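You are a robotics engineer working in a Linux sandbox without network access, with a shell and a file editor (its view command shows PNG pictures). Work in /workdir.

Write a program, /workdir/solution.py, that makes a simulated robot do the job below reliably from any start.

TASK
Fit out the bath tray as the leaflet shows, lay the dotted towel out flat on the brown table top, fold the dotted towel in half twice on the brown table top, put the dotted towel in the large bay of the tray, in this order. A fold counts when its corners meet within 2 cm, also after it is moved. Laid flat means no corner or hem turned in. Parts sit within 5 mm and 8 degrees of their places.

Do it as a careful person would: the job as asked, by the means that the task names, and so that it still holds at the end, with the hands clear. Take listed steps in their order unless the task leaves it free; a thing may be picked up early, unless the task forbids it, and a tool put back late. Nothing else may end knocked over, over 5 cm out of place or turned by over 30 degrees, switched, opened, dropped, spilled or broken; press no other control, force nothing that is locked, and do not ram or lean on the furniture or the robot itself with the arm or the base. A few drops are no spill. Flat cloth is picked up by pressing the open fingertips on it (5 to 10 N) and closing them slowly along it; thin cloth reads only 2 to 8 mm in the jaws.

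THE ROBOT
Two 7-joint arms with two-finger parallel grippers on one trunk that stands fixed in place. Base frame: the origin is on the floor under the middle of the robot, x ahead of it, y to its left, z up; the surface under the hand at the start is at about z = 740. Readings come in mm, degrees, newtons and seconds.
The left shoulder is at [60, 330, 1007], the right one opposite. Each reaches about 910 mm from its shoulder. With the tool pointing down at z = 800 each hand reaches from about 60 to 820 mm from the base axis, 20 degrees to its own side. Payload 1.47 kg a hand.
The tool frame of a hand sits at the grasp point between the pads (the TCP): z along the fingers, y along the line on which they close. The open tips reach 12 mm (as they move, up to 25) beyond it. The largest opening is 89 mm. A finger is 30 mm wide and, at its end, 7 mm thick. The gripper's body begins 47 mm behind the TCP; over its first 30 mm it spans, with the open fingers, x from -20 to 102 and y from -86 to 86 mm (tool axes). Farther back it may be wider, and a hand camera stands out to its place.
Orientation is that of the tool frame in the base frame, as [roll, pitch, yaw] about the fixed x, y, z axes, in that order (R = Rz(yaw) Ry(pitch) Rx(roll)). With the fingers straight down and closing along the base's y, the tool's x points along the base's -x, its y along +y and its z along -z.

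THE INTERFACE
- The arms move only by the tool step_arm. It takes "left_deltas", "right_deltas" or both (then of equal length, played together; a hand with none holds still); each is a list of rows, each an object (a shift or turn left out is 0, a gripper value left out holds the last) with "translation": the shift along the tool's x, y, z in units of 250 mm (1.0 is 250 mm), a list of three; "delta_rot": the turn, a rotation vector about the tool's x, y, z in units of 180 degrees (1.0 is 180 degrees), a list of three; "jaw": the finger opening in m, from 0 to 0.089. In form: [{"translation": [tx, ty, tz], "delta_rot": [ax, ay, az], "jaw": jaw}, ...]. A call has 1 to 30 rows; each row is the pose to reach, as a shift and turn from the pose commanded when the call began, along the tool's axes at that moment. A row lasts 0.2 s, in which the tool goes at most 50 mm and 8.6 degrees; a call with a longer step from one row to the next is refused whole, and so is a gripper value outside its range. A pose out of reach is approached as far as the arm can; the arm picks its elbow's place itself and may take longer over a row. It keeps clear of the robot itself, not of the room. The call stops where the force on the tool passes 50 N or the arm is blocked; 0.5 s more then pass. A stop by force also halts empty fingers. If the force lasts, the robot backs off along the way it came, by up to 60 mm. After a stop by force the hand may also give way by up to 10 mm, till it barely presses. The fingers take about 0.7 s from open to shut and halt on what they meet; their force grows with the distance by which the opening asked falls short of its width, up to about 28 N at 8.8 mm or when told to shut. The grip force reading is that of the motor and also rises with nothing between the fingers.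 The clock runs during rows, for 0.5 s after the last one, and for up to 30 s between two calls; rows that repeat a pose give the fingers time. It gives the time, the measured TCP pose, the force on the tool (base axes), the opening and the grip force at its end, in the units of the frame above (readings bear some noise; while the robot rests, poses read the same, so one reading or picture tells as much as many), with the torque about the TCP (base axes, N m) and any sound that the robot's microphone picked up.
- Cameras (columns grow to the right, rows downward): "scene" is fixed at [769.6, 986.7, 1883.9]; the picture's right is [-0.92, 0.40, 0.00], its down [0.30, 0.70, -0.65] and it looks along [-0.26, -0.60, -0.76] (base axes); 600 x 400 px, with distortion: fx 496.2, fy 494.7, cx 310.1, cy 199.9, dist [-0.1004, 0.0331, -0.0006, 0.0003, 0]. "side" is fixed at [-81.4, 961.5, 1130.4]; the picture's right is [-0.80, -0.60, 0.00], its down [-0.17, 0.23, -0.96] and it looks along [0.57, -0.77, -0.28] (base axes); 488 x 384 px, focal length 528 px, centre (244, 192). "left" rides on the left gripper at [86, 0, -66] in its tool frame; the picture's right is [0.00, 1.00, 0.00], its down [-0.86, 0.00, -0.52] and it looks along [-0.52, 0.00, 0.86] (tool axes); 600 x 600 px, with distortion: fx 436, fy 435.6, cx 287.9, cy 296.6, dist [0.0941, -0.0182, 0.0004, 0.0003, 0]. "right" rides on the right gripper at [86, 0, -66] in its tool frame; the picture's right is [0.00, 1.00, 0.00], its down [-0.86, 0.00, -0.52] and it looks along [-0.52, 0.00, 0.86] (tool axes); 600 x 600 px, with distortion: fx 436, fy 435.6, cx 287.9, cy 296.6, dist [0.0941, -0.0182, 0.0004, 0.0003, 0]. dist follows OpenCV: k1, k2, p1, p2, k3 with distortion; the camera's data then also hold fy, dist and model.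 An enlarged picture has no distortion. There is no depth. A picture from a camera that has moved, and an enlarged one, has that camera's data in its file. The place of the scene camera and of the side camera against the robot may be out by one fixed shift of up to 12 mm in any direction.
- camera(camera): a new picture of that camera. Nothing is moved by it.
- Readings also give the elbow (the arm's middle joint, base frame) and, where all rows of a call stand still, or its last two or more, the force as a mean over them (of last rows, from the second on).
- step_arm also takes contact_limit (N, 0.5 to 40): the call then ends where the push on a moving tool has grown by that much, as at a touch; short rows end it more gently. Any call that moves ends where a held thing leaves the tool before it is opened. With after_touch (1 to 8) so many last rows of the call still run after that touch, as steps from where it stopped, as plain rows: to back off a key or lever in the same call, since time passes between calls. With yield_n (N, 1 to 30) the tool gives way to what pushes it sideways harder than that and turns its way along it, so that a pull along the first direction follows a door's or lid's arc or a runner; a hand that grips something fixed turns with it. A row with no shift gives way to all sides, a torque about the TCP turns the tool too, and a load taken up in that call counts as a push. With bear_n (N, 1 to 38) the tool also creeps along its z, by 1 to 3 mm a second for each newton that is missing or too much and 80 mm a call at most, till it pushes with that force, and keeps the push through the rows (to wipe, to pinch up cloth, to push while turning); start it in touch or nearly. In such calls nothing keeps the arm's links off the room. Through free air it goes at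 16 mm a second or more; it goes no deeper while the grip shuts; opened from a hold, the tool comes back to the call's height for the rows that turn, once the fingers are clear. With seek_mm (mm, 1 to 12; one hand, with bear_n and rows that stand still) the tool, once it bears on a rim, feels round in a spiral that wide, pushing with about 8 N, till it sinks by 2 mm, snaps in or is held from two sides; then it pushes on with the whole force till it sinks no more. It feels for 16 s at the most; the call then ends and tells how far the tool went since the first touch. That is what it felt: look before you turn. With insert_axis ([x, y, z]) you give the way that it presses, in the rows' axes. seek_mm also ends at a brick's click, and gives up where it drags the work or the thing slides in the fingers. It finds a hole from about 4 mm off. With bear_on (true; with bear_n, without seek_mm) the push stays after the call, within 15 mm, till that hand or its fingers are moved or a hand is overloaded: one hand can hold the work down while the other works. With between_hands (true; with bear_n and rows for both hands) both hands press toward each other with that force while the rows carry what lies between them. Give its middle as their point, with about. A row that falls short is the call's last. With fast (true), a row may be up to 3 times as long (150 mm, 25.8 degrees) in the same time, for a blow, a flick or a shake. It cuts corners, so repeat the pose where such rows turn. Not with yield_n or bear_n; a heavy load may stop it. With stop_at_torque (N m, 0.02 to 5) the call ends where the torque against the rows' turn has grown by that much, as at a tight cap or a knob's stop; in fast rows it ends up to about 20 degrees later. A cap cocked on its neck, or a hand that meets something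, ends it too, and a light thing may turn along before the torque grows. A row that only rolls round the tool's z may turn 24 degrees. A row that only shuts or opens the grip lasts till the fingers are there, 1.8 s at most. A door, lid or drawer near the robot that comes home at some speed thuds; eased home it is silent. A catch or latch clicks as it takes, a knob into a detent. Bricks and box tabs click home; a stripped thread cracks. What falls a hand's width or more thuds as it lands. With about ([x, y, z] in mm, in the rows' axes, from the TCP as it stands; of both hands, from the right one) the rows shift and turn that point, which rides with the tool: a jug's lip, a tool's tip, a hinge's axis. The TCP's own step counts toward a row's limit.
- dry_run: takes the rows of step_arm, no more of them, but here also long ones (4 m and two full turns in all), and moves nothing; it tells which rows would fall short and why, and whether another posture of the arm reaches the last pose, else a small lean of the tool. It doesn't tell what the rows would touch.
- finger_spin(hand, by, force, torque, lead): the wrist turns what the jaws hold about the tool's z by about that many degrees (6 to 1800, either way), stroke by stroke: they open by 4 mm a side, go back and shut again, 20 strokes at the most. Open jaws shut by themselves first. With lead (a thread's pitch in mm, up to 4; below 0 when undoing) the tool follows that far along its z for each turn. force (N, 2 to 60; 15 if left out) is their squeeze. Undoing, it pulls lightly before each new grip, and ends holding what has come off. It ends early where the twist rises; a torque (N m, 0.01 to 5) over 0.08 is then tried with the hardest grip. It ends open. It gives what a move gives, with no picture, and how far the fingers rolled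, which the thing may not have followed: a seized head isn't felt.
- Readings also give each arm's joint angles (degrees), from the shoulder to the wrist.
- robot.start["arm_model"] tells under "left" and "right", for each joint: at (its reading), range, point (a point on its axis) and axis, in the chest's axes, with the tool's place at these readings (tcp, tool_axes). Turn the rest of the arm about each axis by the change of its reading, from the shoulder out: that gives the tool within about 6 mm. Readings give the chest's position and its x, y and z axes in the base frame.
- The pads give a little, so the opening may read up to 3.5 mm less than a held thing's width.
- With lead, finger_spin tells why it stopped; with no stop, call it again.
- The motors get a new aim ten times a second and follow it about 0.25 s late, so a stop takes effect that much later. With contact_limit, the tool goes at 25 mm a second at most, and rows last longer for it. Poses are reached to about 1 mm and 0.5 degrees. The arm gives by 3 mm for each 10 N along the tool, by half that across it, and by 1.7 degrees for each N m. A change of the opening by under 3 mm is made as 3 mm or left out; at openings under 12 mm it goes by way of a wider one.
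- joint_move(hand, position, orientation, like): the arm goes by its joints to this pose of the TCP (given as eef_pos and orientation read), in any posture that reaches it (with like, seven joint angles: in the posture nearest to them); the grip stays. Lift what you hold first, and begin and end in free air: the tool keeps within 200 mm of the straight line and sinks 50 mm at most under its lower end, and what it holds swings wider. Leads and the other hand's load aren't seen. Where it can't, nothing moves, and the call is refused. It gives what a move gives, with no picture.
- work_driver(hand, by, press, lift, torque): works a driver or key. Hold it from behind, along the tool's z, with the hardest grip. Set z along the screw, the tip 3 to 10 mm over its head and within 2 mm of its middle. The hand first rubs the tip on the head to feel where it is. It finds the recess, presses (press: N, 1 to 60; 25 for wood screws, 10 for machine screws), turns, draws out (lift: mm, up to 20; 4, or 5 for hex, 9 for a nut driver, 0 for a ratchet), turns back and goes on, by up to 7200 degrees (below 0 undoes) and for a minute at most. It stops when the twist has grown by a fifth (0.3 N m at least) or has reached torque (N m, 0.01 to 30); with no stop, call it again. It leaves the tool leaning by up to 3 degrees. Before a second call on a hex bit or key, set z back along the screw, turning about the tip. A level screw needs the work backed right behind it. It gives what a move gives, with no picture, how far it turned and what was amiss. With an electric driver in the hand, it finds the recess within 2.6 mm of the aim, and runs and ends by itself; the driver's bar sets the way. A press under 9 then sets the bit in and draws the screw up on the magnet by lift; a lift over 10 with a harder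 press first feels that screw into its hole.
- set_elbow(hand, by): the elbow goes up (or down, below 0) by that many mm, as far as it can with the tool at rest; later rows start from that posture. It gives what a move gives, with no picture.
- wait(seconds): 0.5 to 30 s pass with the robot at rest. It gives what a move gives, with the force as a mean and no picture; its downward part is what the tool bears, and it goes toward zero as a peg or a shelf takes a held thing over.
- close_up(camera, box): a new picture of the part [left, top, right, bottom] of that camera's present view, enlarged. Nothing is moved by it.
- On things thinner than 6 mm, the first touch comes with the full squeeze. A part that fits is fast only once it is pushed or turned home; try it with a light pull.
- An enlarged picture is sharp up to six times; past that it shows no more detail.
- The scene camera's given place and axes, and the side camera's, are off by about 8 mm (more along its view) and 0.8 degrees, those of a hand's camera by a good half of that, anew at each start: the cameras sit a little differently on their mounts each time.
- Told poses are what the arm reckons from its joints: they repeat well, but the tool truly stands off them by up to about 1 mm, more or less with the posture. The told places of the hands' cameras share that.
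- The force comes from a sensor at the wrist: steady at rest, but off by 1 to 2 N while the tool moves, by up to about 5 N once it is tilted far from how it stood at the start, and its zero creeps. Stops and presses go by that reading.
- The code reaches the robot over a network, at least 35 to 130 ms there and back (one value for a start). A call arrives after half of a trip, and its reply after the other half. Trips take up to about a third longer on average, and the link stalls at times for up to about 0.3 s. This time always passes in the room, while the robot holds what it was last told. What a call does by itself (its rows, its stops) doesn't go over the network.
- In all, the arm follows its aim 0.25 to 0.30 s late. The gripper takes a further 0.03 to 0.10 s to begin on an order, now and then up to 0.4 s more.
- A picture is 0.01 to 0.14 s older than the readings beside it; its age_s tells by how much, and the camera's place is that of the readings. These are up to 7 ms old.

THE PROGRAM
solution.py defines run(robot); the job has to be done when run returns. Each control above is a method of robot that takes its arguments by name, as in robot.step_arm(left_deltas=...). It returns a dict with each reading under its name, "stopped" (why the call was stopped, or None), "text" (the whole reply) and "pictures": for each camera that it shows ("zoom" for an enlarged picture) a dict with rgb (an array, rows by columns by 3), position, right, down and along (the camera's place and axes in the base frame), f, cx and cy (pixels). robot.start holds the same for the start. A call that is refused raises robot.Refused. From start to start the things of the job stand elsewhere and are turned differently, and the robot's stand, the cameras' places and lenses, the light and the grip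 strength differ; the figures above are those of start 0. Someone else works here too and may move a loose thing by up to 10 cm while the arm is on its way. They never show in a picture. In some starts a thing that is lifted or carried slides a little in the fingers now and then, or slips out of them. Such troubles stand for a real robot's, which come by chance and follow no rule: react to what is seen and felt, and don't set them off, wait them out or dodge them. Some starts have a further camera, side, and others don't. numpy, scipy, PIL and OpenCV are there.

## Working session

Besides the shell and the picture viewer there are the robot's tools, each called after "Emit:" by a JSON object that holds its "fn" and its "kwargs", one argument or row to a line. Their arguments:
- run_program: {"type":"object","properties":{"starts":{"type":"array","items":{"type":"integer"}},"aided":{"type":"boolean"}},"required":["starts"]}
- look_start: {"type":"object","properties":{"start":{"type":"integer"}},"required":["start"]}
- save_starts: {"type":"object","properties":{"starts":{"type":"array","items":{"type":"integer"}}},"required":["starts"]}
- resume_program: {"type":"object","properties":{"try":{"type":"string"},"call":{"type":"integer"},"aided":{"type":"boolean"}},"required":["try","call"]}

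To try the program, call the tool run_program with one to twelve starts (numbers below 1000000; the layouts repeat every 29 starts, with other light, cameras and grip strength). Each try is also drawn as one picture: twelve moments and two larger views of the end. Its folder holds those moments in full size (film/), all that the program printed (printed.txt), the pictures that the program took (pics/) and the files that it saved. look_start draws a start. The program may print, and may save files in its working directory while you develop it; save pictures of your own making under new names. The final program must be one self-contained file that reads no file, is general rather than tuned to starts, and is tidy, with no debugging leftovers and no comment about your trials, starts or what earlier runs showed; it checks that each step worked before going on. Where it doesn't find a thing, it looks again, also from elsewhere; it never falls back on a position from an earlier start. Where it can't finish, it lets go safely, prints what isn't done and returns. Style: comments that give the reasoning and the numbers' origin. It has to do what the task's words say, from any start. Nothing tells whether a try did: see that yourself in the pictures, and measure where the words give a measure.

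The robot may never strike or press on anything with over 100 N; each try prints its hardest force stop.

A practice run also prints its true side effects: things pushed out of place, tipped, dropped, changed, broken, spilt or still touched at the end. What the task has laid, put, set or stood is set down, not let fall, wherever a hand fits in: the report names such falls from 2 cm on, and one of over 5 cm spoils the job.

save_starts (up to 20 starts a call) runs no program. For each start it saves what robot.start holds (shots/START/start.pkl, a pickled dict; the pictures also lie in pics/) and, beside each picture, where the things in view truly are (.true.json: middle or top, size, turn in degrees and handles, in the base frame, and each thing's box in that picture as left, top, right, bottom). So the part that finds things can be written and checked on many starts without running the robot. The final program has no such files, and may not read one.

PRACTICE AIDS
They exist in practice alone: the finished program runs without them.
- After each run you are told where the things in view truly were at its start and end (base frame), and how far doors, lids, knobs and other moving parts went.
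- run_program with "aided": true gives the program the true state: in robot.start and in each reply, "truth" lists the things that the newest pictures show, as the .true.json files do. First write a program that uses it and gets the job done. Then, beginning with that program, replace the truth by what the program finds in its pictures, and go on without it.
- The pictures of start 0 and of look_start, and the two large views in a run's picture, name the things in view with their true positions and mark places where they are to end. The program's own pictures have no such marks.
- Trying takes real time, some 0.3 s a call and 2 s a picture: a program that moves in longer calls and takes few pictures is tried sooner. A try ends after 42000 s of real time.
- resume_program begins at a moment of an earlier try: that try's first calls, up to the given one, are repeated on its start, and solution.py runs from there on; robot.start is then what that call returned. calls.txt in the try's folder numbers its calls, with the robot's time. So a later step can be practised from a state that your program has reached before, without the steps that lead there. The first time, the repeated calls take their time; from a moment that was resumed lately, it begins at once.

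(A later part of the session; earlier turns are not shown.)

```bash
cd /workdir; sed -n 283,300p src/i_fold.py; cat src/g_cloth.py; cat exp/b2.py exp/g1.py exp/r.py; cat src/z_run.py
```

```text
            self.put_down()
        return self.spread

    def smooth(self):
        """See to the corners and pull out wrinkles; fold the towel once it lies flat."""
        cloth, done = self.overview(), self.touch_ups
        frame = self.unrolled(cloth.frame(), SHORT)
        turned_in = [k for k in range(4) if frame[k].missing > 7.5]
        slacks = [SHORT, SHORT, LONG, LONG] - sides(frame)
        if slacks.max() > 50 or cloth.area < 0.88 * LONG * SHORT:
            return self.unfold if misfit(frame, SHORT / 2, LONG) < 30 else self.spread
        if turned_in and all(done.count(k) < 2 for k in turned_in):
            done += turned_in
            for corners in by_hands(frame, turned_in):
                self.iron(corners, depth=np.clip(40 + 2 * max(
                    corner.missing for corner in corners.values()), 55, 95))
        elif turned_in or slacks[:2].max() > 18 or cloth.area < 0.95 * LONG * SHORT:
            # What strokes don't bring out is tucked under; taken by its near hem, it turns over.


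# ---------------------------------------------------------------------------------------------
# Reading the towel
#
# Its dots stand in 30 rows parallel to the short hems, 13.7 apart both ways, every other row set
# off by half. Places on the cloth are (along the long hem, along the short hem) from a corner.
# A fold cuts through dots and a hem never does, which tells a corner from a mere point.
# ---------------------------------------------------------------------------------------------

LONG, SHORT = 410.0, 320.0
HALF_PITCH = 6.83
GLARE = 1.5             # by how much the white cloth's outline seems to lie outside its hem


class CornerPattern:
    """The dots round a corner; the row along its short hem is a full one or an offset one."""

    def __init__(self, offset):
        steps = grid(range(-3, 10, 2), range(10))
        steps = steps[((steps[:, 0] // 2 + steps[:, 1] + offset) % 2 == 1) & (steps.sum(1) < 11)]
        dots = HALF_PITCH * steps[np.argsort(steps.max(1) + steps.sum(1) / 2)]
        self.dots = dots[dots.min(1) > 0]
        self.left_out = dots[(dots[:, 0] > 0) & (dots[:, 1] == 0)][:2]  # the hem would cut them
        self.beyond = dots[(dots[:, 0] < 0) & (dots[:, 1] > 0)][:5]

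    def carry(self, found, places):
        """Where places on the cloth lie, going by the nearest of the dots found so far."""
        known = np.c_[self.dots[:found.shape[1]], np.ones(found.shape[1])]
        shares = []
        for place in places:
            weights = np.exp(-norm(known[:, :2] - place) / 9)
            shares.append([*place, 1] @ np.linalg.pinv(known * weights[:, None]) * weights)
        return np.array(shares) @ found

    def hems(self, found):
        """What a millimetre along either hem comes to on the table."""
        known = self.dots[:found.shape[1]]
        return np.linalg.pinv(known - known.mean(0)) @ found


class Tip:
    """A place to take the towel by. A true corner has `hems`: its long and its short one's way."""

    def __init__(self, place, inward, hems=None, score=1.0, free=1.0):
        self.place, self.inward, self.hems = place, unit(inward), hems
        self.score = score      # how surely it is a corner
        self.free = free        # the share of bare table round it
        self.missing = 0.0      # by how much the cloth falls short of it
        self.is_sideways = abs(self.inward[1]) > 0.9

    def bite(self, depth):
        return self.place + depth * self.inward

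    def moved(self, shift):
        return Tip(self.place + shift, self.inward)


class Cloth:
    """The towel as one view shows it."""

    def __init__(self, view, centre, radius, z=TABLE + 3, covers=()):
        self.plan = plan = Plan(view, centre[:2] - radius, centre[:2] + radius, z, 0.6, covers)
        dots = dots_of(plan).astype(np.uint8)
        self.dots = plan.low + cv2.connectedComponentsWithStats(dots)[3][1:] * plan.step
        near = plan.seen & (cv2.distanceTransform(1 - dots, cv2.DIST_L2, 3) * plan.step < 13)
        red, blue = np.moveaxis(plan.tones[..., :2] + plan.tones[..., 2:], -1, 0)
        brightest = cv2.dilate(blur(blue, 1), disc(6 / plan.step))
        # The tray's floor can be as bright as the cloth, but is as warm in colour as the table;
        # white comes out about 0.4 cooler, and the dots more still.
        cool = near * blur(blue - red, 1)
        self.white = (cool > 0.18) & (blue > np.maximum(brightest - 0.5, 0.3))
        self.mask = self.white | (cool > 0.45)
        solid = cv2.morphologyEx(self.mask.astype(np.uint8), cv2.MORPH_CLOSE, disc(3))
        contours, _ = cv2.findContours(cv2.morphologyEx(solid, cv2.MORPH_OPEN, disc(3)),
                                       cv2.RETR_EXTERNAL, cv2.CHAIN_APPROX_NONE)
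        contour = max(contours, key=cv2.contourArea, default=np.zeros((1, 1, 2), np.int32))
        self.area = cv2.contourArea(contour) * plan.step ** 2
        self.outline = plan.low + contour[:, 0] * plan.step
        inner_sight = cv2.erode(plan.seen.astype(np.uint8), disc(5), borderValue=0)
        self.cut = self.share(inner_sight, self.outline[None])[0] < 0.5

    def share(self, mask, points):
        return sample(mask.astype(np.float32), (points - self.plan.low) / self.plan.step)

    def match(self, pattern):
        """Try every three neighbouring dots as the first three of a corner.

        The pattern has to go on from them inward, and to end at both hems with a white margin.
        """
        tree = cKDTree(self.dots)
        near = tree.query(self.dots, 7)[1]
        found = np.vstack([self.dots[near[:, [0, *pair]]]
                           for pair in itertools.permutations(range(1, 7), 2)])
        fit, weights = 0, 1 / pattern.dots[3:].sum(1)
        for place, weight in zip(pattern.dots[3:], weights / weights.sum()):
            guess = pattern.carry(found, [place])
            miss, index = tree.query(guess)
            found = np.hstack([found, np.where(miss[..., None] < 4.5, self.dots[index], guess)])
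            fit = fit + weight * np.clip(1.4 - miss[:, 0] / 4, 0, 1)

        def beside_hems(mask, inset, line):
            return np.minimum(*[self.share(mask, pattern.carry(found, places)).mean(1)
                                for places in (grid([inset], line), grid(line, [inset]))])

        margin = beside_hems(self.white, 2.0, np.arange(3, 46, 2))
        free = beside_hems(self.plan.seen & ~self.mask, -5, np.arange(0, 30, 2))
        left_out = self.share(self.white, pattern.carry(found, pattern.left_out + [0, 2])).mean(1)
        goes_on = (tree.query(pattern.carry(found, pattern.beyond))[0] < 3).mean(1)
        hems = pattern.hems(found[:, :7])
        most, least = np.linalg.svd(hems, compute_uv=False).T
        regular = np.clip(2 * least - 0.6, 0, 1) * np.clip(4.6 - 3 * most, 0, 1)
        scores = fit * regular * margin * (0.5 + 0.5 * left_out) * np.minimum(1.2 - goes_on, 1)
        places = pattern.carry(found, [(0, 0)])[:, 0]
        return [Tip(places[k], hems[k].sum(0), unit(hems[k]), scores[k], free[k])
                for k in np.flatnonzero(scores > 0.62)]

    def corners(self):
        """The true corners that lie open, on the table or on other cloth; the surest first."""
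        corners = []
        if len(self.dots) > 12:
            matches = self.match(CornerPattern(0)) + self.match(CornerPattern(1))
            for corner in sorted(matches, key=lambda corner: -corner.score - corner.free):
                if all(norm(corner.place - other.place) > 20 for other in corners):
                    corners.append(corner)
        return corners

    def tips(self):
        """Corners that can be taken alone, then the outline's other sharp points."""
        tips = [corner for corner in self.corners() if corner.free > 0.8]
        arms = unit([np.roll(self.outline, way * 42, 0) - self.outline for way in (1, -1)])
        inward = unit(arms.sum(0))
        convex = self.share(self.mask, (self.outline + 8 * inward)[None])[0] > 0.5
        whole = ~(self.cut | np.roll(self.cut, 20) | np.roll(self.cut, -20))
        sharpness = np.where(convex & whole, (arms[0] * arms[1]).sum(1), -1)
        for k in np.argsort(-sharpness)[:np.sum(sharpness > -0.75)]:
            if all(norm(self.outline[k] - other.place) > 30 for other in tips):
                tips.append(Tip(self.outline[k], inward[k], score=0.2 + 0.2 * sharpness[k]))
        return tips

    def box(self):
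        """The least rectangle round it: its near right, near left, far right, far left corner."""
        points = cv2.boxPoints(cv2.minAreaRect(self.outline.astype(np.float32))).astype(float)
        return points[(points @ grid((-1, 1), (-1, 1)).T).argmax(0)]

    def frame(self):
        """The same four as the hems give them, whatever has become of the corners themselves.

        Each is where the two sides' lines cross, fitted over 90 mm beside what is missing.
        """
        box, frame = self.box(), []
        for k, corner in enumerate(box):
            axes = unit(box[[k ^ 1, k ^ 2]] - corner)
            local, fits = (self.outline - corner) @ axes.T, []
            start = np.clip(1.5 * norm(local).min() + 8, 30, 90)
            for along, across in (local.T, local.T[::-1]):
                side = (abs(along - start - 45) < 45) & (across < 0.5 * along + 10)
                enough = side.sum() > 30
                fits.append(np.polyfit(along[side], across[side], 1) if enough else (0, 30))
            (slope_a, offset_a), (slope_b, offset_b) = fits
            crossing = np.linalg.solve([[-slope_a, 1], [1, -slope_b]], [offset_a, offset_b])
            frame.append(Tip(corner + (crossing + GLARE) @ axes, axes.sum(0)))
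            frame[k].missing = norm(self.outline - frame[k].place).min()
        return frame

    def stray(self, corner):
        """How far the outline's corner is from where it was; nothing if it is out of sight.

        Its very tip may stand up and so seem displaced, so the hems next to it have the last word.
        """
        axes = toward(angle_of(corner.inward) + np.array([-45, 45]))
        local = (self.outline[~self.cut] - corner.place) @ axes.T
        local = local[norm(local) < 100]
        point = min(local, key=sum, default=np.full(2, 99))
        if norm(point) > 58:
            return np.zeros(2)
        beside = local - point
        sides = (abs(beside[:, ::-1] - 26) < 14) & (abs(beside) < 10)
        return (point + [np.median(across[side]) if side.sum() > 12 else 0
                         for across, side in zip(beside.T, sides.T)]) @ axes

    def onto_side(self, tip, nearest):
        """The tip, moved along y onto the side hem if that shows for 60 mm from x = nearest on."""
        points = self.outline[~self.cut]
        beside = (abs(points - [nearest + 30, tip.place[1]]) < (30, 40)).all(1)
        ahead, aside = (points[beside] - tip.place).T
        if len(ahead) < 40 or np.ptp(ahead) < 25:
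            return tip
        slope = np.clip(np.polyfit(ahead, aside, 1)[0], -0.15, 0.15)
        return tip.moved([0, np.median(aside - slope * ahead) + GLARE * np.sign(tip.inward[1])])

    def is_at(self, place):
        points = place + grid((-8, 0, 8), (-8, 0, 8))
        return self.share(self.mask | ~self.plan.seen, points[None]).mean() > 0.3

    def top_corner(self, corner):
        """Where the top layer's own corner lies by this one of the frame; unseen, well inside."""
        places = [each.place for each in self.corners()] + [corner.bite(25)]
        return min(places, key=lambda place: norm(place - corner.place))


def sides(frame):
    """The lengths of a frame's right, left, near and far side."""
    places = np.array([corner.place for corner in frame])
    return norm(places[[0, 1, 0, 2]] - places[[2, 3, 1, 3]])


def misfit(frame, depth, width):
    """By how much its worst side is off that depth (along x) and width."""
    return abs(sides(frame) - np.repeat((depth, width), 2)).max()
LIMIT, PICS = 4000, 0
_inspect = Folder.inspect
def inspect(self):
    r = _inspect(self)
    if r is None:
        c = np.array(true('dotted towel')['own_corners'], float); print('DONE gap', norm(c[:, None] - c).max(), 'xy', norm((c[:, None] - c)[..., :2]).max())
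        if START % 2: return self.unfold
    return r
Folder.inspect = inspect
_askew = Folder.is_askew
def is_askew(self, cloth, corner, excess, limit):
    r = _askew(self, cloth, corner, excess, limit); print('  askew', r, cloth.top_corner(corner) - corner.place, corner.missing, excess); return r
Folder.is_askew = is_askew


# ---- hooks for plan G
def _corners(): return np.array(true('dotted towel')['own_corners']).astype(int)
def _who(): return [f.name for f in _tb.extract_stack()]
def _peek(self, tag, hand=None):
    self.cell.look(hand or 'right'); print('PEEK', tag, _corners(), {h: fingertips(self.cell.pose(h)).round().astype(int) for h in self.holds})
    if PICS: pk(self.cell, f'{_D["n"]}{tag}')
_carry = Folder.carry
def carry(self, ways, step=30):
    long = len(list(ways.values())[0]) > 3 and {'fold', 'fold_again', 'stow'} & set(_who())
    if long: _peek(self, 'held')
    if long and PICS > 1 and 'stow' not in _who():
        for k in range(len(ways['right'])):
            _carry(self, {h: w[k:k + 1] for h, w in ways.items()}, step); _peek(self, 'way')
        return
    _carry(self, ways, step)
    if step == 20: _peek(self, 'laid')
Folder.carry = carry
_withdraw = Folder.withdraw
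def withdraw(self, outwards):
    _withdraw(self, outwards); _peek(self, 'let')
Folder.withdraw = withdraw
_stray = Cloth.stray
def stray(self, corner):
    s = _stray(self, corner); print('  stray', s, 'mate', corner.place + s, _corners()); return s
Cloth.stray = stray
_side = Cloth.onto_side
def onto_side(self, tip, nearest):
    s = _side(self, tip, nearest); print('  side', s.place, s.place - tip.place, _corners()); return s
Cloth.onto_side = onto_side
_overview = Folder.overview
def overview(self, height=520, *a):
    cloth = _overview(self, height, *a)
    if height < 500: print('  tops', [c for c in cloth.corners() if c.score > 0.7])
    return cloth
Folder.overview = overview
Folder.probe = lambda self, tag: _peek(self, tag)
PICS = 0


# ---- resume experiment helpers
def resumed(robot, run):
    cell = Cell(robot); load_state(cell, f'/workdir/runs/{run}_start{START}/state.pkl'); f = Folder(cell); f.folds = 0
    f.centre = np.array(true('dotted towel')['centre'][:2], float); return cell, f
def peek(cell, tag):
    for cam in ('scene', 'left', 'right'):
        cell.call('camera', camera=cam)
        if true('dotted towel'): break
    print('PEEK', tag, _tw())
def tcorners(): return np.array(true('dotted towel')['own_corners'], float)
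def stroke(cell, hand, place, inward, gap, start=60, end=-15, step=12):
    ps = [Pinch(hand, Tip(place, inward), fc, 36) for fc in (1, -1)]
    p = min(ps, key=lambda p: abs(p.pose[3] - cell.pose(hand)[3]) + 1000 * (1 - p.inward @ p.tip.inward)); h = p.pose[3]
    P = lambda d, z: tip_pose(hand, at_height(p.tip.bite(d), TABLE + z), h)
    cell.travel(hand, P(13, 120), 0); cell.look(hand)
    cell.move({hand: [P(start, 20), P(start, gap)]}); cell.move({hand: [P(end, gap)]}, step=step); cell.move({hand: [P(end, 30), P(13, 120)]}); cell.look(hand)
def _hung(self):
    for h in self.holds: self.cell.look(h)
    self.cell.call('camera', camera='side' if 'side' in _pickle.load(open(f'/workdir/shots/{START}/start.pkl', 'rb'))['pictures'] else 'scene'); print('PEEK hung', _tw())
def closeups(f, places, z=5):
    for p in places: f.cell.look_at('left', at_height(p, TABLE + z), 200, 180, 15)
def calibrate_left(cell):
    keep = dict(cell.things); cell.look('left'); cell.look_from('left', *LOOKOUTS['left'][0]); shapes = [k for k in (DISH, SOAP, GREEN, ORANGE) if true(k)]
    for k in shapes: cell.things[k] = Thing(k, true(k)['centre'], turn(UP * (true(k)['yaw'] + 90)))
    cell.calibrate('left', cell.circle_over('left', cell.things[DISH].centre, 290), shapes); cell.things = keep; print('PEEK mount', str(cell.cameras['left'].mount.round(3).tolist())); save_state(cell)
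def pk(cell, tag):
    for cam in ('side', 'scene'):
        try: pic = cell.call('camera', camera=cam)['pictures'][cam]
        except Trouble: continue
        t = true('dotted towel')
        if t:
            d = np.array(t['centre']) - pic['position']; u, v = (pic['f'] * (d @ pic[k]) / (d @ pic['along']) + pic[c] for k, c in (('right', 'cx'), ('down', 'cy'))); r = pic['f'] * ZOOM / norm(d); H, W = pic['rgb'].shape[:2]
            try: z = cell.call('close_up', camera=cam, box=[int(max(u - r, 0)), int(max(v - r, 0)), int(min(u + r, W)), int(min(v + r, H))])['pictures']['zoom']['rgb']
            except Trouble: continue
            cv2.imwrite(f'z_{tag}_{cam}.png', z[..., ::-1]); return
ZOOM = 220
def old_trail(hand, end, way, drop, heading, base=TABLE, thick=8, extra=60):
    marks = [(drop + extra + 25, drop + 30), (drop * .8 + extra * .6, .8 * drop), (0.42 * drop + extra * .3, 0.38 * drop), (25, thick + 14), (0, thick)]
    return [tip_pose(hand, at_height(end - back * way, base + h), heading) for back, h in marks]
def touch(cell, hand, pose):
    cell.glide({hand: shifted(pose, -4 * UP)}, step=3.5, contact_limit=3)
    p = lifted_to(pose, cell.place(hand)[2] + 0.3 * max(cell.force(hand)[2], 0)); print('PEEK touch', p[2] - tip_length(cell.opening(hand)) - TABLE); return p
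def near_heading(cell, hand, point, angle, period=180):
    hs = [in_range(hand, [*at_height(point, TABLE), angle + k, 0, 0]) for k in range(0, 360, period)]
    ok = [p for p in hs if abs(wrist_roll(hand, p)) < 155 and clearance(shifted(p, 25 * UP), 40, cell.obstacles()) > 5] or hs
    return min((p[3] for p in ok), key=lambda h: abs(h - cell.pose(hand)[3]))
def tug(cell, pts, by):
    line = unit(pts['left'] - pts['right']); P = {}
    for h in SIDE:
        P[h] = tip_pose(h, at_height(pts[h], TABLE), near_heading(cell, h, pts[h], angle_of(line), 90)); cell.travel(h, shifted(P[h], 60 * UP), 0)
    cell.move({h: shifted(P[h], 12 * UP) for h in SIDE})
    P = {h: shifted(touch(cell, h, P[h]), -2 * UP) for h in SIDE}
    cell.move({h: [shifted(P[h], [*line * SIDE[h] * d / 2, z]) for d, z in ((0, 0), (0, 0), (by, 0), (by, 0), (by, 0), (by - 6, 0), (by - 6, 0), (by - 6, 8), (by - 6, 16))] for h in SIDE}, step=9)
    cell.move({h: shifted(cell.pose(h), 70 * UP) for h in SIDE})
def iron(cell, hand, tip, start=52, press=1.8):
    h = near_heading(cell, hand, tip.place, angle_of(tip.inward) + 90); P = tip_pose(hand, at_height(tip.bite(start), TABLE), h)
    cell.travel(hand, shifted(P, 60 * UP), 0); cell.move({hand: shifted(P, 12 * UP)}); P = shifted(touch(cell, hand, P), -press * UP)
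    ops = np.r_[0, np.arange(12, 61, 12), 60]
    cell.play({hand: [shifted(P, [*-tip.inward * o / 2, tip_length(o) - tip_length(0)]) for o in ops]}, ops)
    cell.move({hand: shifted(cell.pose(hand), 110 * UP)}); cell.look(hand)
def pats(cell, spots, height):
    ways = {h: [tip_pose(h, at_height(p, height + z), cell.pose(h)[3]) for p in ps for z in (35, 8, 0, 0, 35)] for h, ps in spots.items()}
    cell.move(ways, opening=0)
def pin_stroke(cell, hand, tip, pin, press=0.4):
    o = OTHER[hand]; P = {}
    for h, pt in ((o, pin), (hand, tip.bite(55))):
        P[h] = tip_pose(h, at_height(pt, TABLE), near_heading(cell, h, pt, angle_of(tip.inward) + 90)); cell.travel(h, shifted(P[h], 60 * UP), 0)
    cell.move({h: shifted(P[h], 12 * UP) for h in SIDE})
    P = {h: touch(cell, h, P[h]) for h in SIDE}; cell.look(hand)
    for out in (25, 40, 70):
        cell.move({o: [shifted(P[o], -3.5 * UP)], hand: [shifted(P[hand], [*-tip.inward * out, -press])]}, step=7); cell.look(hand)
    cell.move({h: shifted(cell.pose(h), 70 * UP) for h in SIDE}); cell.look(hand); peek(cell, 'stroked')


def run(robot):
    cell = Cell(robot)
    for _ in range(3):
        try:
            cell.survey()
            break
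        except TROUBLES as trouble:
            print(f'Trying again: {trouble}.')
    else:
        print('Not done: the table could not be surveyed, so nothing was touched.')
        return
    for shape in Fitter(cell).fit_out():
        print(f'Not done: the {shape.name} is not in its place.')
    if not Folder(cell).run():
        print('Not done: the towel does not lie folded in the large bay.')
```

```bash
cd /workdir; cat src/e_cell.py; cat src/d_scene.py
```

```text
# ---------------------------------------------------------------------------------------------
# What stands where, and how to move and look among it
# ---------------------------------------------------------------------------------------------

PARTS = (SOAP, DISH, GREEN, ORANGE, PLAIN, STAND)   # easiest first: each one found is masked out
SHOULDERS = grid([135], [*range(-330, -200, 30), *range(210, 331, 30)], range(950, 1071, 30))
PLATE = grid(range(30, 151, 10), range(-330, 331, 10), [TABLE])  # on which the arms stand

# Camera places and forward leans from which the hands see the table, well above the leaflet.
LOOKOUTS = {'left': [((520, 330, 1220), 20), ((420, 480, 1180), 20), ((740, 420, 1200), 26),
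                     ((700, 160, 1200), 26)],
            'right': [((520, -330, 1220), 20), ((720, -200, 1200), 32)]}
MORE_LOOKOUTS = {'left': [((560, 560, 1150), 20), ((430, 120, 1150), 20), ((760, 300, 1120), 42)],
                 'right': [((500, -60, 1150), 20), ((620, -440, 1150), 26)]}


def camera_pose(hand, eye, heading, lean):
    """The pose that puts the hand's camera at `eye`."""
    pose = np.array([*eye, heading, *lean], float)
    return in_range(hand, shifted(pose, -tool_axes(pose) @ LENS))


def hand_blocks(opening):
    """Blocks round the fingertips, fingers, knuckles, body, camera and wrist (tool axes)."""
    tip, half = tip_length(opening), opening / 2
    return np.array([[(-15, -half - 12, tip - 40), (15, half + 12, tip)],
                     [(-18, -half - 24, tip - 55), (18, half + 24, tip - 40)],
                     [(-18, -half - 42, -110), (18, half + 42, tip - 55)],
                     [(-25, -55, -110), (40, 55, -47)],
                     [(40, -27, -110), (108, 27, -47)],
                     [(-48, -48, -300), (60, 48, -110)]])


def hand_parts(pose, opening):
    """Points all over each of those blocks."""
    return [pose[:3] + grid(*np.linspace(low, high, 6).T) @ tool_axes(pose).T
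            for low, high in hand_blocks(opening)]


def clearance(pose, opening, points, floor=True):
    """The least gap between the hand and these points, or between its body and the table."""
    axes, blocks = tool_axes(pose), hand_blocks(opening)
    local = (points - pose[:3]) @ axes
    outside = np.maximum(blocks[:, :1] - local, local - blocks[:, 1:])
    lowest = pose[2] + (blocks[1:] * axes[2]).min(1).sum(1).min()
    return min(norm(np.maximum(outside, 0)).min(initial=500), lowest - TABLE * floor)


class Cell(Arms):
    """The robot with its picture of the table."""

    def __init__(self, robot):
        super().__init__(robot)
        self.cameras = {hand: Camera() for hand in SIDE}
        self.things = {}                    # by shape, as last seen
        self.loads = {}                     # by hand: the part it holds, in the tool's axes
        self.lost = {}                      # by shape: where a missing part last was
        self.leaflet = self.walls = np.empty((0, 3))
        self.heap = np.empty((0, 3))        # points over the crumpled towel
        self.table_edge = None

    # Moving ------------------------------------------------------------------------------------

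    def obstacles(self, *but):
        skins = [thing.skin for shape, thing in self.things.items() if shape not in but]
        return np.vstack([SHOULDERS, self.leaflet, self.walls, *skins])

    def hand_parts(self, hand):
        return hand_parts(self.pose(hand), self.opening(hand))

    def load_at(self, hand, pose):
        load, axes = self.loads[hand], tool_axes(pose)
        return Thing(load.shape, pose[:3] + axes @ load.centre, axes @ load.axes)

    def routes(self, hand, start, goal):
        """Ways from one pose to another: straight, then ever higher and farther round.

        With a load, round is better than over: what slips from low down mostly stays standing.
        """
        yield [goal]
        detours = ((0, 0), (-100, 0), (-50, 120), (-200, 0), (-50, 250), (80, 120), (100, 0))
        dislike = 5 if hand in self.loads else 0.5
        ways = sorted(itertools.product(detours, (0, 20, 45, 90, 150)),
                      key=lambda way: norm(way[0]) + dislike * way[1])
        for (ahead, aside), rise in ways:
            height = max(start[2], goal[2]) + rise
            first, last = lifted_to(start, height), lifted_to(goal, height)
            middle = (first[:3] + last[:3]) / 2 + [ahead, SIDE[hand] * aside, 0]
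            detour = [np.array([*middle, *end[3:]]) for end in (first, last)] if ahead else []
            yield [shifted((start + goal) / 2, [ahead, SIDE[hand] * aside, rise]), goal]
            yield [first, *detour, last, goal]
            if detour:
                yield [*detour, goal]

    def travel(self, hand, goal, opening=None):
        """Go through free air, by the first route that keeps the hand and its load clear."""
        self.mind_elbow(hand)
        points = np.vstack([self.obstacles(), *self.hand_parts(OTHER[hand])])
        tree, heap = cKDTree(points), cKDTree(self.heap)
        widest = max(self.opening(hand), opening or 0)

        def gap(pose):
            if not 2 < spare_reach(hand, pose) < 518 or abs(wrist_roll(hand, pose)) > 175:
                return -50.0
            # If need be, the towel may be brushed.
            gaps = [clearance(pose, widest, points), clearance(pose, widest, self.heap) + 2]
            if hand in self.loads:
                load = self.load_at(hand, pose)
                gaps += [tree.query(load.skin)[0].min(), heap.query(load.skin)[0].min() + 2,
                         load.skin[:, 2].min() - TABLE,
                         load.centre[0] - self.table_edge]      # never over the floor
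            return min(gaps)

        start = self.pose(hand)
        ends = [(end[:3], max(gap(end) - 2, 1)) for end in (start, goal)]

        def room(pose):
            """The share of the wanted gap; that is 16, but less close to a cramped end."""
            return gap(pose) / min(16, *(had + norm(pose[:3] - end) / 10 for end, had in ends))

        best = (0, None)
        for route in self.routes(hand, start, goal):
            poses = [pose for a, b in zip([start, *route], route)
                     for pose in np.linspace(a, b, int(abs(b - a).max() / 20) + 2)[1:]]
            shares = list(itertools.takewhile(lambda share: share > best[0], map(room, poses)))
            if len(shares) == len(poses):
                best = (min(shares), route)
            if best[0] >= 1:
                break
        if best[1] is None:
            raise Trouble(f'there is no clear way for the {hand} hand')
        self.move({hand: best[1]}, opening=opening)

    def park(self, hand):
        """Wait out on the arm's own side, out of the other hand's way and sight."""
        tray = self.things[TRAY].centre[1]
        place = at_height((380, tray - 140) if hand == 'right' else
                          (min(self.table_edge + 60, 380), max(tray + 890, 540)), 1020)
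        if norm(place - self.place(hand)) > 20:
            roll = np.clip(wrist_roll(hand, self.pose(hand)), -120, 120)
            heading = angle_of(place - shoulder(hand)) + SIDE[hand] * (180 + roll)
            self.travel(hand, np.array([*place, heading, 0, 0]), OPEN)
            if abs(self.readings[hand + '_joint angles'][2]) > 25:      # the upper arm is twisted
                with contextlib.suppress(Trouble):
                    self.by_joints(hand, self.pose(hand))

    # Looking -----------------------------------------------------------------------------------

    def look(self, hand):
        camera = self.cameras[hand]
        picture = self.call('camera', camera=hand)['pictures'][hand]
        view = View(picture, camera, self.place(hand), self.axes(hand), self.opening(hand))
        if camera.table_tones is None:
            # The upper half of the first view is mostly table, and what lies on it is paler.
            pixels = tones(blur(view.rgb[:300], 2)).reshape(-1, 3)
            camera.table_tones = np.median(pixels[pixels[:, 2] < np.quantile(pixels[:, 2], 0.7)], 0)
        return view

    def look_from(self, hand, eye, lean):
        self.travel(hand, camera_pose(hand, eye, 180, (lean, 0)), OPEN)
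        return self.look(hand)

    def scan(self, hand, lookouts):
        self.park(OTHER[hand])
        return [self.look_from(hand, *lookout) for lookout in lookouts[hand]]

    def look_at(self, hand, point, distance, heading, slant=31):
        """View a point from about this heading, `slant` degrees off the vertical."""
        points = np.vstack([self.obstacles(), self.heap, *self.hand_parts(OTHER[hand])])
        changes = grid(np.arange(-180, 180, 15), (0, -15, 15, -30), (0, 60, 120))
        for spin, tip, farther in sorted(changes, key=lambda change: abs(change) @ [1, 2, 0.5]):
            ahead = toward(heading + spin)
            way = toward(slant + tip)
            eye = point - (distance + farther) * np.array([*ahead * way[1], -way[0]])
            pose = camera_pose(hand, eye, heading + spin, ahead * (slant + tip - 31))
            if reachable(hand, pose) and clearance(pose, OPEN, points) > 20:
                self.travel(hand, pose, OPEN)
                return self.look(hand)
        raise Trouble(f'the {hand} hand cannot get a view of {np.round(point)}')

    def covers(self, shape):
        """What may hide part of this shape from a camera above, or be taken for it."""
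        known = self.things.get(shape)
        top = known.skin[:, 2].max() if known else TABLE
        others = [thing.skin for thing in self.things.values() if thing.shape not in (shape, TRAY)]
        others += [self.things[TRAY].world(wall) for wall in TRAY_WALLS]
        loads = [self.load_at(hand, self.pose(hand)).skin for hand in self.loads]
        pictured = [] if known else [self.leaflet]
        return [skin for skin in others if skin[:, 2].max() > top + 3] + loads + pictured

    def recheck(self, view, shape):
        """Update a thing from this view, as it may have been moved; tells if it was found.

        The tray's many parallel edges also match a little way off, so its place is kept while
        it still fits there.
        """
        known, covers = self.things[shape], self.covers(shape)
        if shape is TRAY:
            thing = confirm(view, known, 2, covers, STILL, 0.3)
            if is_sure(thing, 1.3):
                return True
        else:
            thing = confirm(view, known, 15, covers)
        if not is_sure(thing, 1.6):
            guess, step = known, 2.5 if shape is TRAY else 1.3
            for radius in (130, 40):
                guess = search(view, guess, radius, min(known.period / 2, 45), step, covers)
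            guess = confirm(view, guess, 8, covers)
            thing = best_of([thing, guess]) if is_sure(guess) else thing
        if not is_sure(thing, 0.4 if norm(thing.centre - known.centre) < 4 else 1):
            return False
        for part in list(self.things.values()):
            if shape is TRAY and part.sunk:
                self.things[part.shape] = part.riding(known, thing)
        self.things[shape] = thing
        return True

    def view_tray(self, heading=165):
        """A fresh picture of the narrow bays from end to end, which also updates the tray."""
        self.park('left')
        for distance in (290, 420):
            view = self.look_at('right', self.things[TRAY].world([10, 75, 35]), distance, heading)
            if self.recheck(view, TRAY):
                return view
        raise Trouble('the tray is no longer where it was')

    def matches(self, views, shape, rests):
        """Likely places of a missing part anywhere on the table, the best first."""
        guesses = [Thing.on_table(shape, (self.table_edge + 330, 100), rest) for rest in rests]
        found = [seek(view, guess, np.array([330, 680]), self.covers(shape))
                 for view, guess in itertools.product(views, guesses)]
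        return sorted((each for each in found if is_sure(each, 0.7)), key=lambda each: -each.score)

    def examine(self, shape, place):
        """Look for a missing part near this place; tells if it was found.

        One picture fits several ways of resting, but only the true one fits from all sides.
        """
        hand = 'left' if place[1] > 0 else 'right'
        self.park(OTHER[hand])
        views = self.circle_over(hand, at_height(place, TABLE + 20), 310)
        covers = self.covers(shape)
        in_tray = (abs(self.things[TRAY].local(place)) < TRAY.size / 2)[:2].all()
        on_towel = norm((self.heap - place)[:, :2]).min(initial=99) < 30
        lifts = (0, 6, 14, 24) if on_towel else (0, 6) if in_tray else [0]
        found = []
        for view, rest, lift in itertools.product(views[::2], shape.rests, lifts):
            thing = seek(view, Thing.on_table(shape, place, rest).moved(lift * UP), 120, covers)
            if is_sure(thing, 0.6):
                thing.score = np.mean([confirm(each, thing, 2, covers, STILL).score
                                       for each in views])
                found.append(thing)
        if is_sure(best_of(found), 0.9):
            self.things[shape] = best_of(found)
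        return shape in self.things

    def find(self, shape):
        """Look for a missing part where it last was, then all over the table."""
        def places():
            if shape in self.lost:
                yield self.lost.pop(shape)
            for lookouts in (LOOKOUTS, MORE_LOOKOUTS):
                views = self.scan('right', lookouts) + self.scan('left', lookouts)
                found = self.matches(views, shape, shape.rests)
                for _ in range(3):
                    yield from (each.centre for each in found[:1])
                    found = [each for each in found if norm(each.centre - found[0].centre) > 90]

        for place in places():
            with contextlib.suppress(Trouble):
                if self.examine(shape, place):
                    return
        raise Trouble(f'the {shape.name} was not found')

    def calibrate(self, views, shapes):
        """Find how the camera truly sits on the hand: things stay put while the hand turns.

        Each view is first matched by itself, and at several heights: at a wrong scale, the two
        edges of a wall get mixed up.
        """
        sightings = []
        for view, shape in itertools.product(views, shapes):
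            known, covers = self.things[shape], self.covers(shape)
            if Sighting(view, known, 1).share_in_sight > 0.45:
                thing = best_of(confirm(view, known.moved(rise * UP), 35, covers, FLOATING, 0.45)
                                for rise in ((-14, -7, 0, 7, 14) if shape is TRAY else [0]))
                if is_sure(thing):
                    sightings.append(Sighting(view, thing, 1.2, covers))

        def fitted(chosen):
            camera, things = views[0].camera, {shape: self.things[shape] for shape in shapes}
            camera.mount = np.zeros(6)
            for slack in (10, 2, 0.7, 0.7):
                things = dict(zip(shapes, adjust(chosen, things.values(), RESTING, camera, slack)))
                pairs = [(each.view, things[each.thing.shape]) for each in sightings]
                if slack < 1:
                    chosen = [Sighting(*pair, 1.2, self.covers(pair[1].shape)) for pair in pairs]
            return sum(search(*pair, 1, 0).score for pair in pairs), camera.mount, things

        # Among few matches a wrong one leads the fit astray, so each is also left out in turn.
        fits = [fitted([each for each in sightings if each is not left_out])
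                for left_out in [None, *sightings * (2 < len(sightings) < 7)] if sightings]
        if fits:
            _, views[0].camera.mount, things = max(fits, key=lambda fit: fit[0])
            self.things.update(things)

    def circle_over(self, hand, point, distance):
        """Views of one point from headings that lie far apart."""
        bearing = angle_of(point - shoulder(hand))
        return [self.look_at(hand, point, distance, bearing + SIDE[hand] * (180 + roll))
                for roll in (-140, -70, 10)]

    def straighten(self):
        """Go up to the first lookouts by the joints: elbows up, and the last joints mid-range."""
        self.glide({hand: lifted_to(self.pose(hand), 1100) for hand in SIDE}, opening=OPEN)
        for hand in sorted(SIDE, key=lambda hand: SIDE[hand] * self.place(hand)[1]):
            eye, lean = LOOKOUTS[hand][0]
            self.by_joints(hand, camera_pose(hand, eye, 180, (lean, 0)))

    def survey(self):
        """Find the tray, the table's edge, the leaflet and the parts, and calibrate the cameras."""
        self.straighten()
        views = {hand: [self.look_from(hand, *lookout) for lookout in LOOKOUTS[hand]]
                 for hand in ('right', 'left')}
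        self.find_tray(views['right'])
        tray = self.things[TRAY]
        every = views['left'] + views['right']
        self.note_room(every)
        for shape in PARTS:
            part = best_of(self.matches(views['left'], shape, [UPRIGHT]))
            if is_sure(part):
                self.things[shape] = part

        parts = [shape for shape in PARTS if shape in self.things]
        if parts:
            handy = min((self.things[shape].centre for shape in parts),
                        key=lambda centre: norm(centre[:2] - (480, 330)))
            self.calibrate(views['left'] + self.circle_over('left', handy, 290), parts)
        self.park('left')
        close = self.circle_over('right', tray.world([0, 80, 21]), 215)
        self.calibrate(views['right'] + close, [TRAY])
        self.note_room(every)
        for shape in PARTS:
            if shape not in self.things:
                with contextlib.suppress(Trouble):
                    self.find(shape)

    def note_room(self, views):
        """The room's walls may stand just behind the 690 deep table and close right of the tray."""
        tray = self.things[TRAY]
        self.table_edge = find_table_edge(views, tray)
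        back, side, heights = self.table_edge + 700, tray.centre[1] - 370, range(740, 1400, 40)
        self.walls = np.vstack([grid([back], np.arange(side, 800, 40), heights),
                                grid(np.arange(100, back, 40), [side], heights)])
        self.find_leaflet(views)
        self.note_heap(views)

    def find_tray(self, views):
        more = (self.look_from('right', *lookout) for lookout in MORE_LOOKOUTS['right'])
        for view in itertools.chain(views, more):
            tray = search(view, Thing.on_table(TRAY, view.eye, UPRIGHT), 240, 180, 3)
            self.things[TRAY] = confirm(view, tray, 12)
            if is_sure(confirm(view, tray, 12, freedom=FLOATING)):
                return
        raise Trouble('the tray was not found')

    def find_leaflet(self, views):
        low, high = np.array([self.table_edge, -600]), np.array([self.table_edge + 690, 600])
        more = ([self.look_from(hand, *lookout) for lookout in MORE_LOOKOUTS[hand]]
                for hand in SIDE)
        for extra in itertools.chain([[]], more):
            views += extra
            leaflet = find_leaflet(views, low, high, [self.things[TRAY].skin])
            if leaflet is not None:
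                self.leaflet = leaflet
                return
        raise Trouble('the leaflet was not found')

    def note_heap(self, views):
        """Mark where the crumpled towel lies: it rises to some 70 mm in its middle."""
        votes = 0
        for view in views:
            plan = Plan(view, (self.table_edge, -600), (1000, 600), TABLE + 15, 1.5, [self.leaflet])
            votes = votes + plan.seen * (dotted_ground(plan) - 0.45)
        count, labels, stats, _ = cv2.connectedComponentsWithStats((votes > 0).astype(np.uint8))
        if count > 1:
            towel = labels == 1 + stats[1:, cv2.CC_STAT_AREA].argmax()
            towel = cv2.morphologyEx(towel.astype(np.uint8), cv2.MORPH_CLOSE, disc(14))
            depth = cv2.distanceTransform(cv2.dilate(towel, disc(3)), cv2.DIST_L2, 3)[::7, ::7]
            heights = TABLE + np.minimum(10 + 1.5 * plan.step * depth, 70)
            self.heap = at_height(plan.xy[::7, ::7], heights)[depth > 0]


# True matches score about 0.6 by their edges and as much again by their tint. The stand has no
# tint of its own, and a white label hides part of the two coloured bottles'.
PASS_MARKS = {STAND: 0.4, GREEN: 0.56, ORANGE: 0.56}


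def is_sure(thing, strictness=1.0):
    return thing is not None and thing.score > strictness * PASS_MARKS.get(thing.shape, 0.72)


def best_of(things):
    return max(filter(None, things), key=lambda thing: thing.score, default=None)


def confirm(view, guess, radius, covers=(), freedom=RESTING, least=0.6):
    """Measure a thing that is about where it is thought to be."""
    thing = search(view, guess, radius, 4 if guess.period else 0, covers=covers)
    return measure(view, thing, covers, freedom, least)


def seek(view, guess, reach, covers):
    """The best match for a part that rests like the guess, within `reach` of it in x and y."""
    low = np.maximum(guess.centre[:2] - reach, view.eye[:2] - 380)
    high = np.minimum(guess.centre[:2] + reach, view.eye[:2] + 380)
    if (high - low).min() < 130:
        return None

    def near(xy, radius, step):
        there = guess.moved(at_height(xy - guess.centre[:2], 0))
        return search(view, there, radius, guess.period / 2, step, covers)

    found = []
    if guess.shape.tint is None:
        found.append(near((low + high) / 2, (high - low) / 2, 1.6))
    else:
        plan = Plan(view, low, high, guess.centre[2], 2, covers)
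        tinted = plan.likeness(guess.shape.tint) * ~dotted_ground(plan)
        patches = blur(tinted, 4) - 0.8 * blur(tinted, 20)      # of a part's size, not a wall's
        for _ in range(4):
            _, peak, _, spot = cv2.minMaxLoc(patches)
            if peak > 0.12:
                found.append(near(plan.xy[spot[::-1]], 45, 1.3))
                cv2.circle(patches, spot, 25, 0, -1)
    return best_of(confirm(view, thing, 6, covers, least=0.9) for thing in found)


def dots_of(plan):
    """Mask of the towel's navy dots: round, some 6.5 across, and set in white."""
    red = plan.tones[..., 0] + plan.tones[..., 2]
    ground = cv2.morphologyEx(red.astype(np.float32), cv2.MORPH_CLOSE, disc(5.5 / plan.step))
    dark = ((ground - red > 0.55) & (ground > -0.3) & plan.seen).astype(np.uint8)
    count, labels, stats, _ = cv2.connectedComponentsWithStats(dark, connectivity=4)
    cells = np.maximum(stats[:, cv2.CC_STAT_AREA], 1)
    blueness = np.bincount(labels.ravel(), (plan.tones[..., 1] - plan.tones[..., 0]).ravel(), count)
    good = (cells * plan.step ** 2 > 6) & (cells * plan.step ** 2 < 160) & (blueness / cells > 0.5)
    return good[labels] & (dark > 0)


def dotted_ground(plan):
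    """Where dots lie thick, as only on the towel: they cover a sixth of it."""
    return blur(dots_of(plan), 9 / plan.step) > 0.06


def find_leaflet(views, low, high, covers):
    """Points on the leaflet, a 420 wide board that leans back from a foot plate 193 deep.

    It is found by its lower edge: a step from dark to pale of just that length, with paper
    behind it and the redder table in front of it and beside it.
    """
    step, half = 3.0, 90
    field = 0
    for view in views:
        plan = Plan(view, low - half * step, high + half * step, TABLE + 2, step, covers)
        blue = plan.tones[..., 1] + plan.tones[..., 2]
        pale = np.clip((blue - blur(blue, 4)) / 0.2, -1, 1)
        paper = np.clip((-0.08 - blur(plan.tones[..., 0], 1)) / 0.04, -1, 1)
        seen = plan.seen & ~dotted_ground(plan) & ((plan.xy > low) & (plan.xy < high)).all(-1)
        field = field + np.dstack([pale, paper, seen]) * seen[..., None]
    field = (field[..., :2] / np.maximum(field[..., 2:], 1)).astype(np.float32)
    cells = np.stack(np.meshgrid(*[np.arange(-half, half + 1) * step] * 2), -1)
    best = (1.2, None, None)
    for yaw in np.arange(-36, 37, 1.5):
        back, aside = cells @ toward(yaw), abs(cells @ toward(yaw + 90))
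        edge = np.sign(back) * (abs(back) < 8) * (aside < 210)
        board = (back > 0) & (back < 12) & (aside < 210)
        around = (abs(back) < 12) & (aside < 260) & ~board
        stamp = np.dstack([edge / abs(edge).sum(), board / board.sum() - around / around.sum()])
        match = cv2.matchTemplate(field, stamp.astype(np.float32), cv2.TM_CCORR)
        _, score, _, spot = cv2.minMaxLoc(match)
        if score > best[0]:
            best = (score, plan.low + np.add(spot, half) * step, yaw)
    _, foot, yaw = best
    if foot is None:
        return None
    share, across = grid(np.linspace(0, 1, 22), np.linspace(-212, 212, 30)).T
    board = np.stack([share * 155, across, share * 265], 1)
    plate = np.stack([share * 193, across, 0 * share], 1)
    return np.vstack([board, plate]) @ turn(UP * yaw).T + at_height(foot, TABLE)


def find_table_edge(views, tray):
    """x of the table's near edge: the last long, straight edge across in front of the tray."""
    nearest = tray.skin[:, 0].min()
    votes, seen = 0, 0
    for view in views:
        plan = Plan(view, (nearest - 130, -480), (nearest - 20, 480), TABLE, 2)
        votes = votes + cv2.dilate(plan.edge_field()[..., 0], disc(1)).sum(0)
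        seen = seen + plan.seen.sum(0)
    votes = votes / np.maximum(seen, 100)
    if votes.max() < 0.2:
        raise Trouble("the table's edge was not found")
    return plan.xy[0, np.flatnonzero(votes > 0.65 * votes.max())[-1], 0] + 1
```

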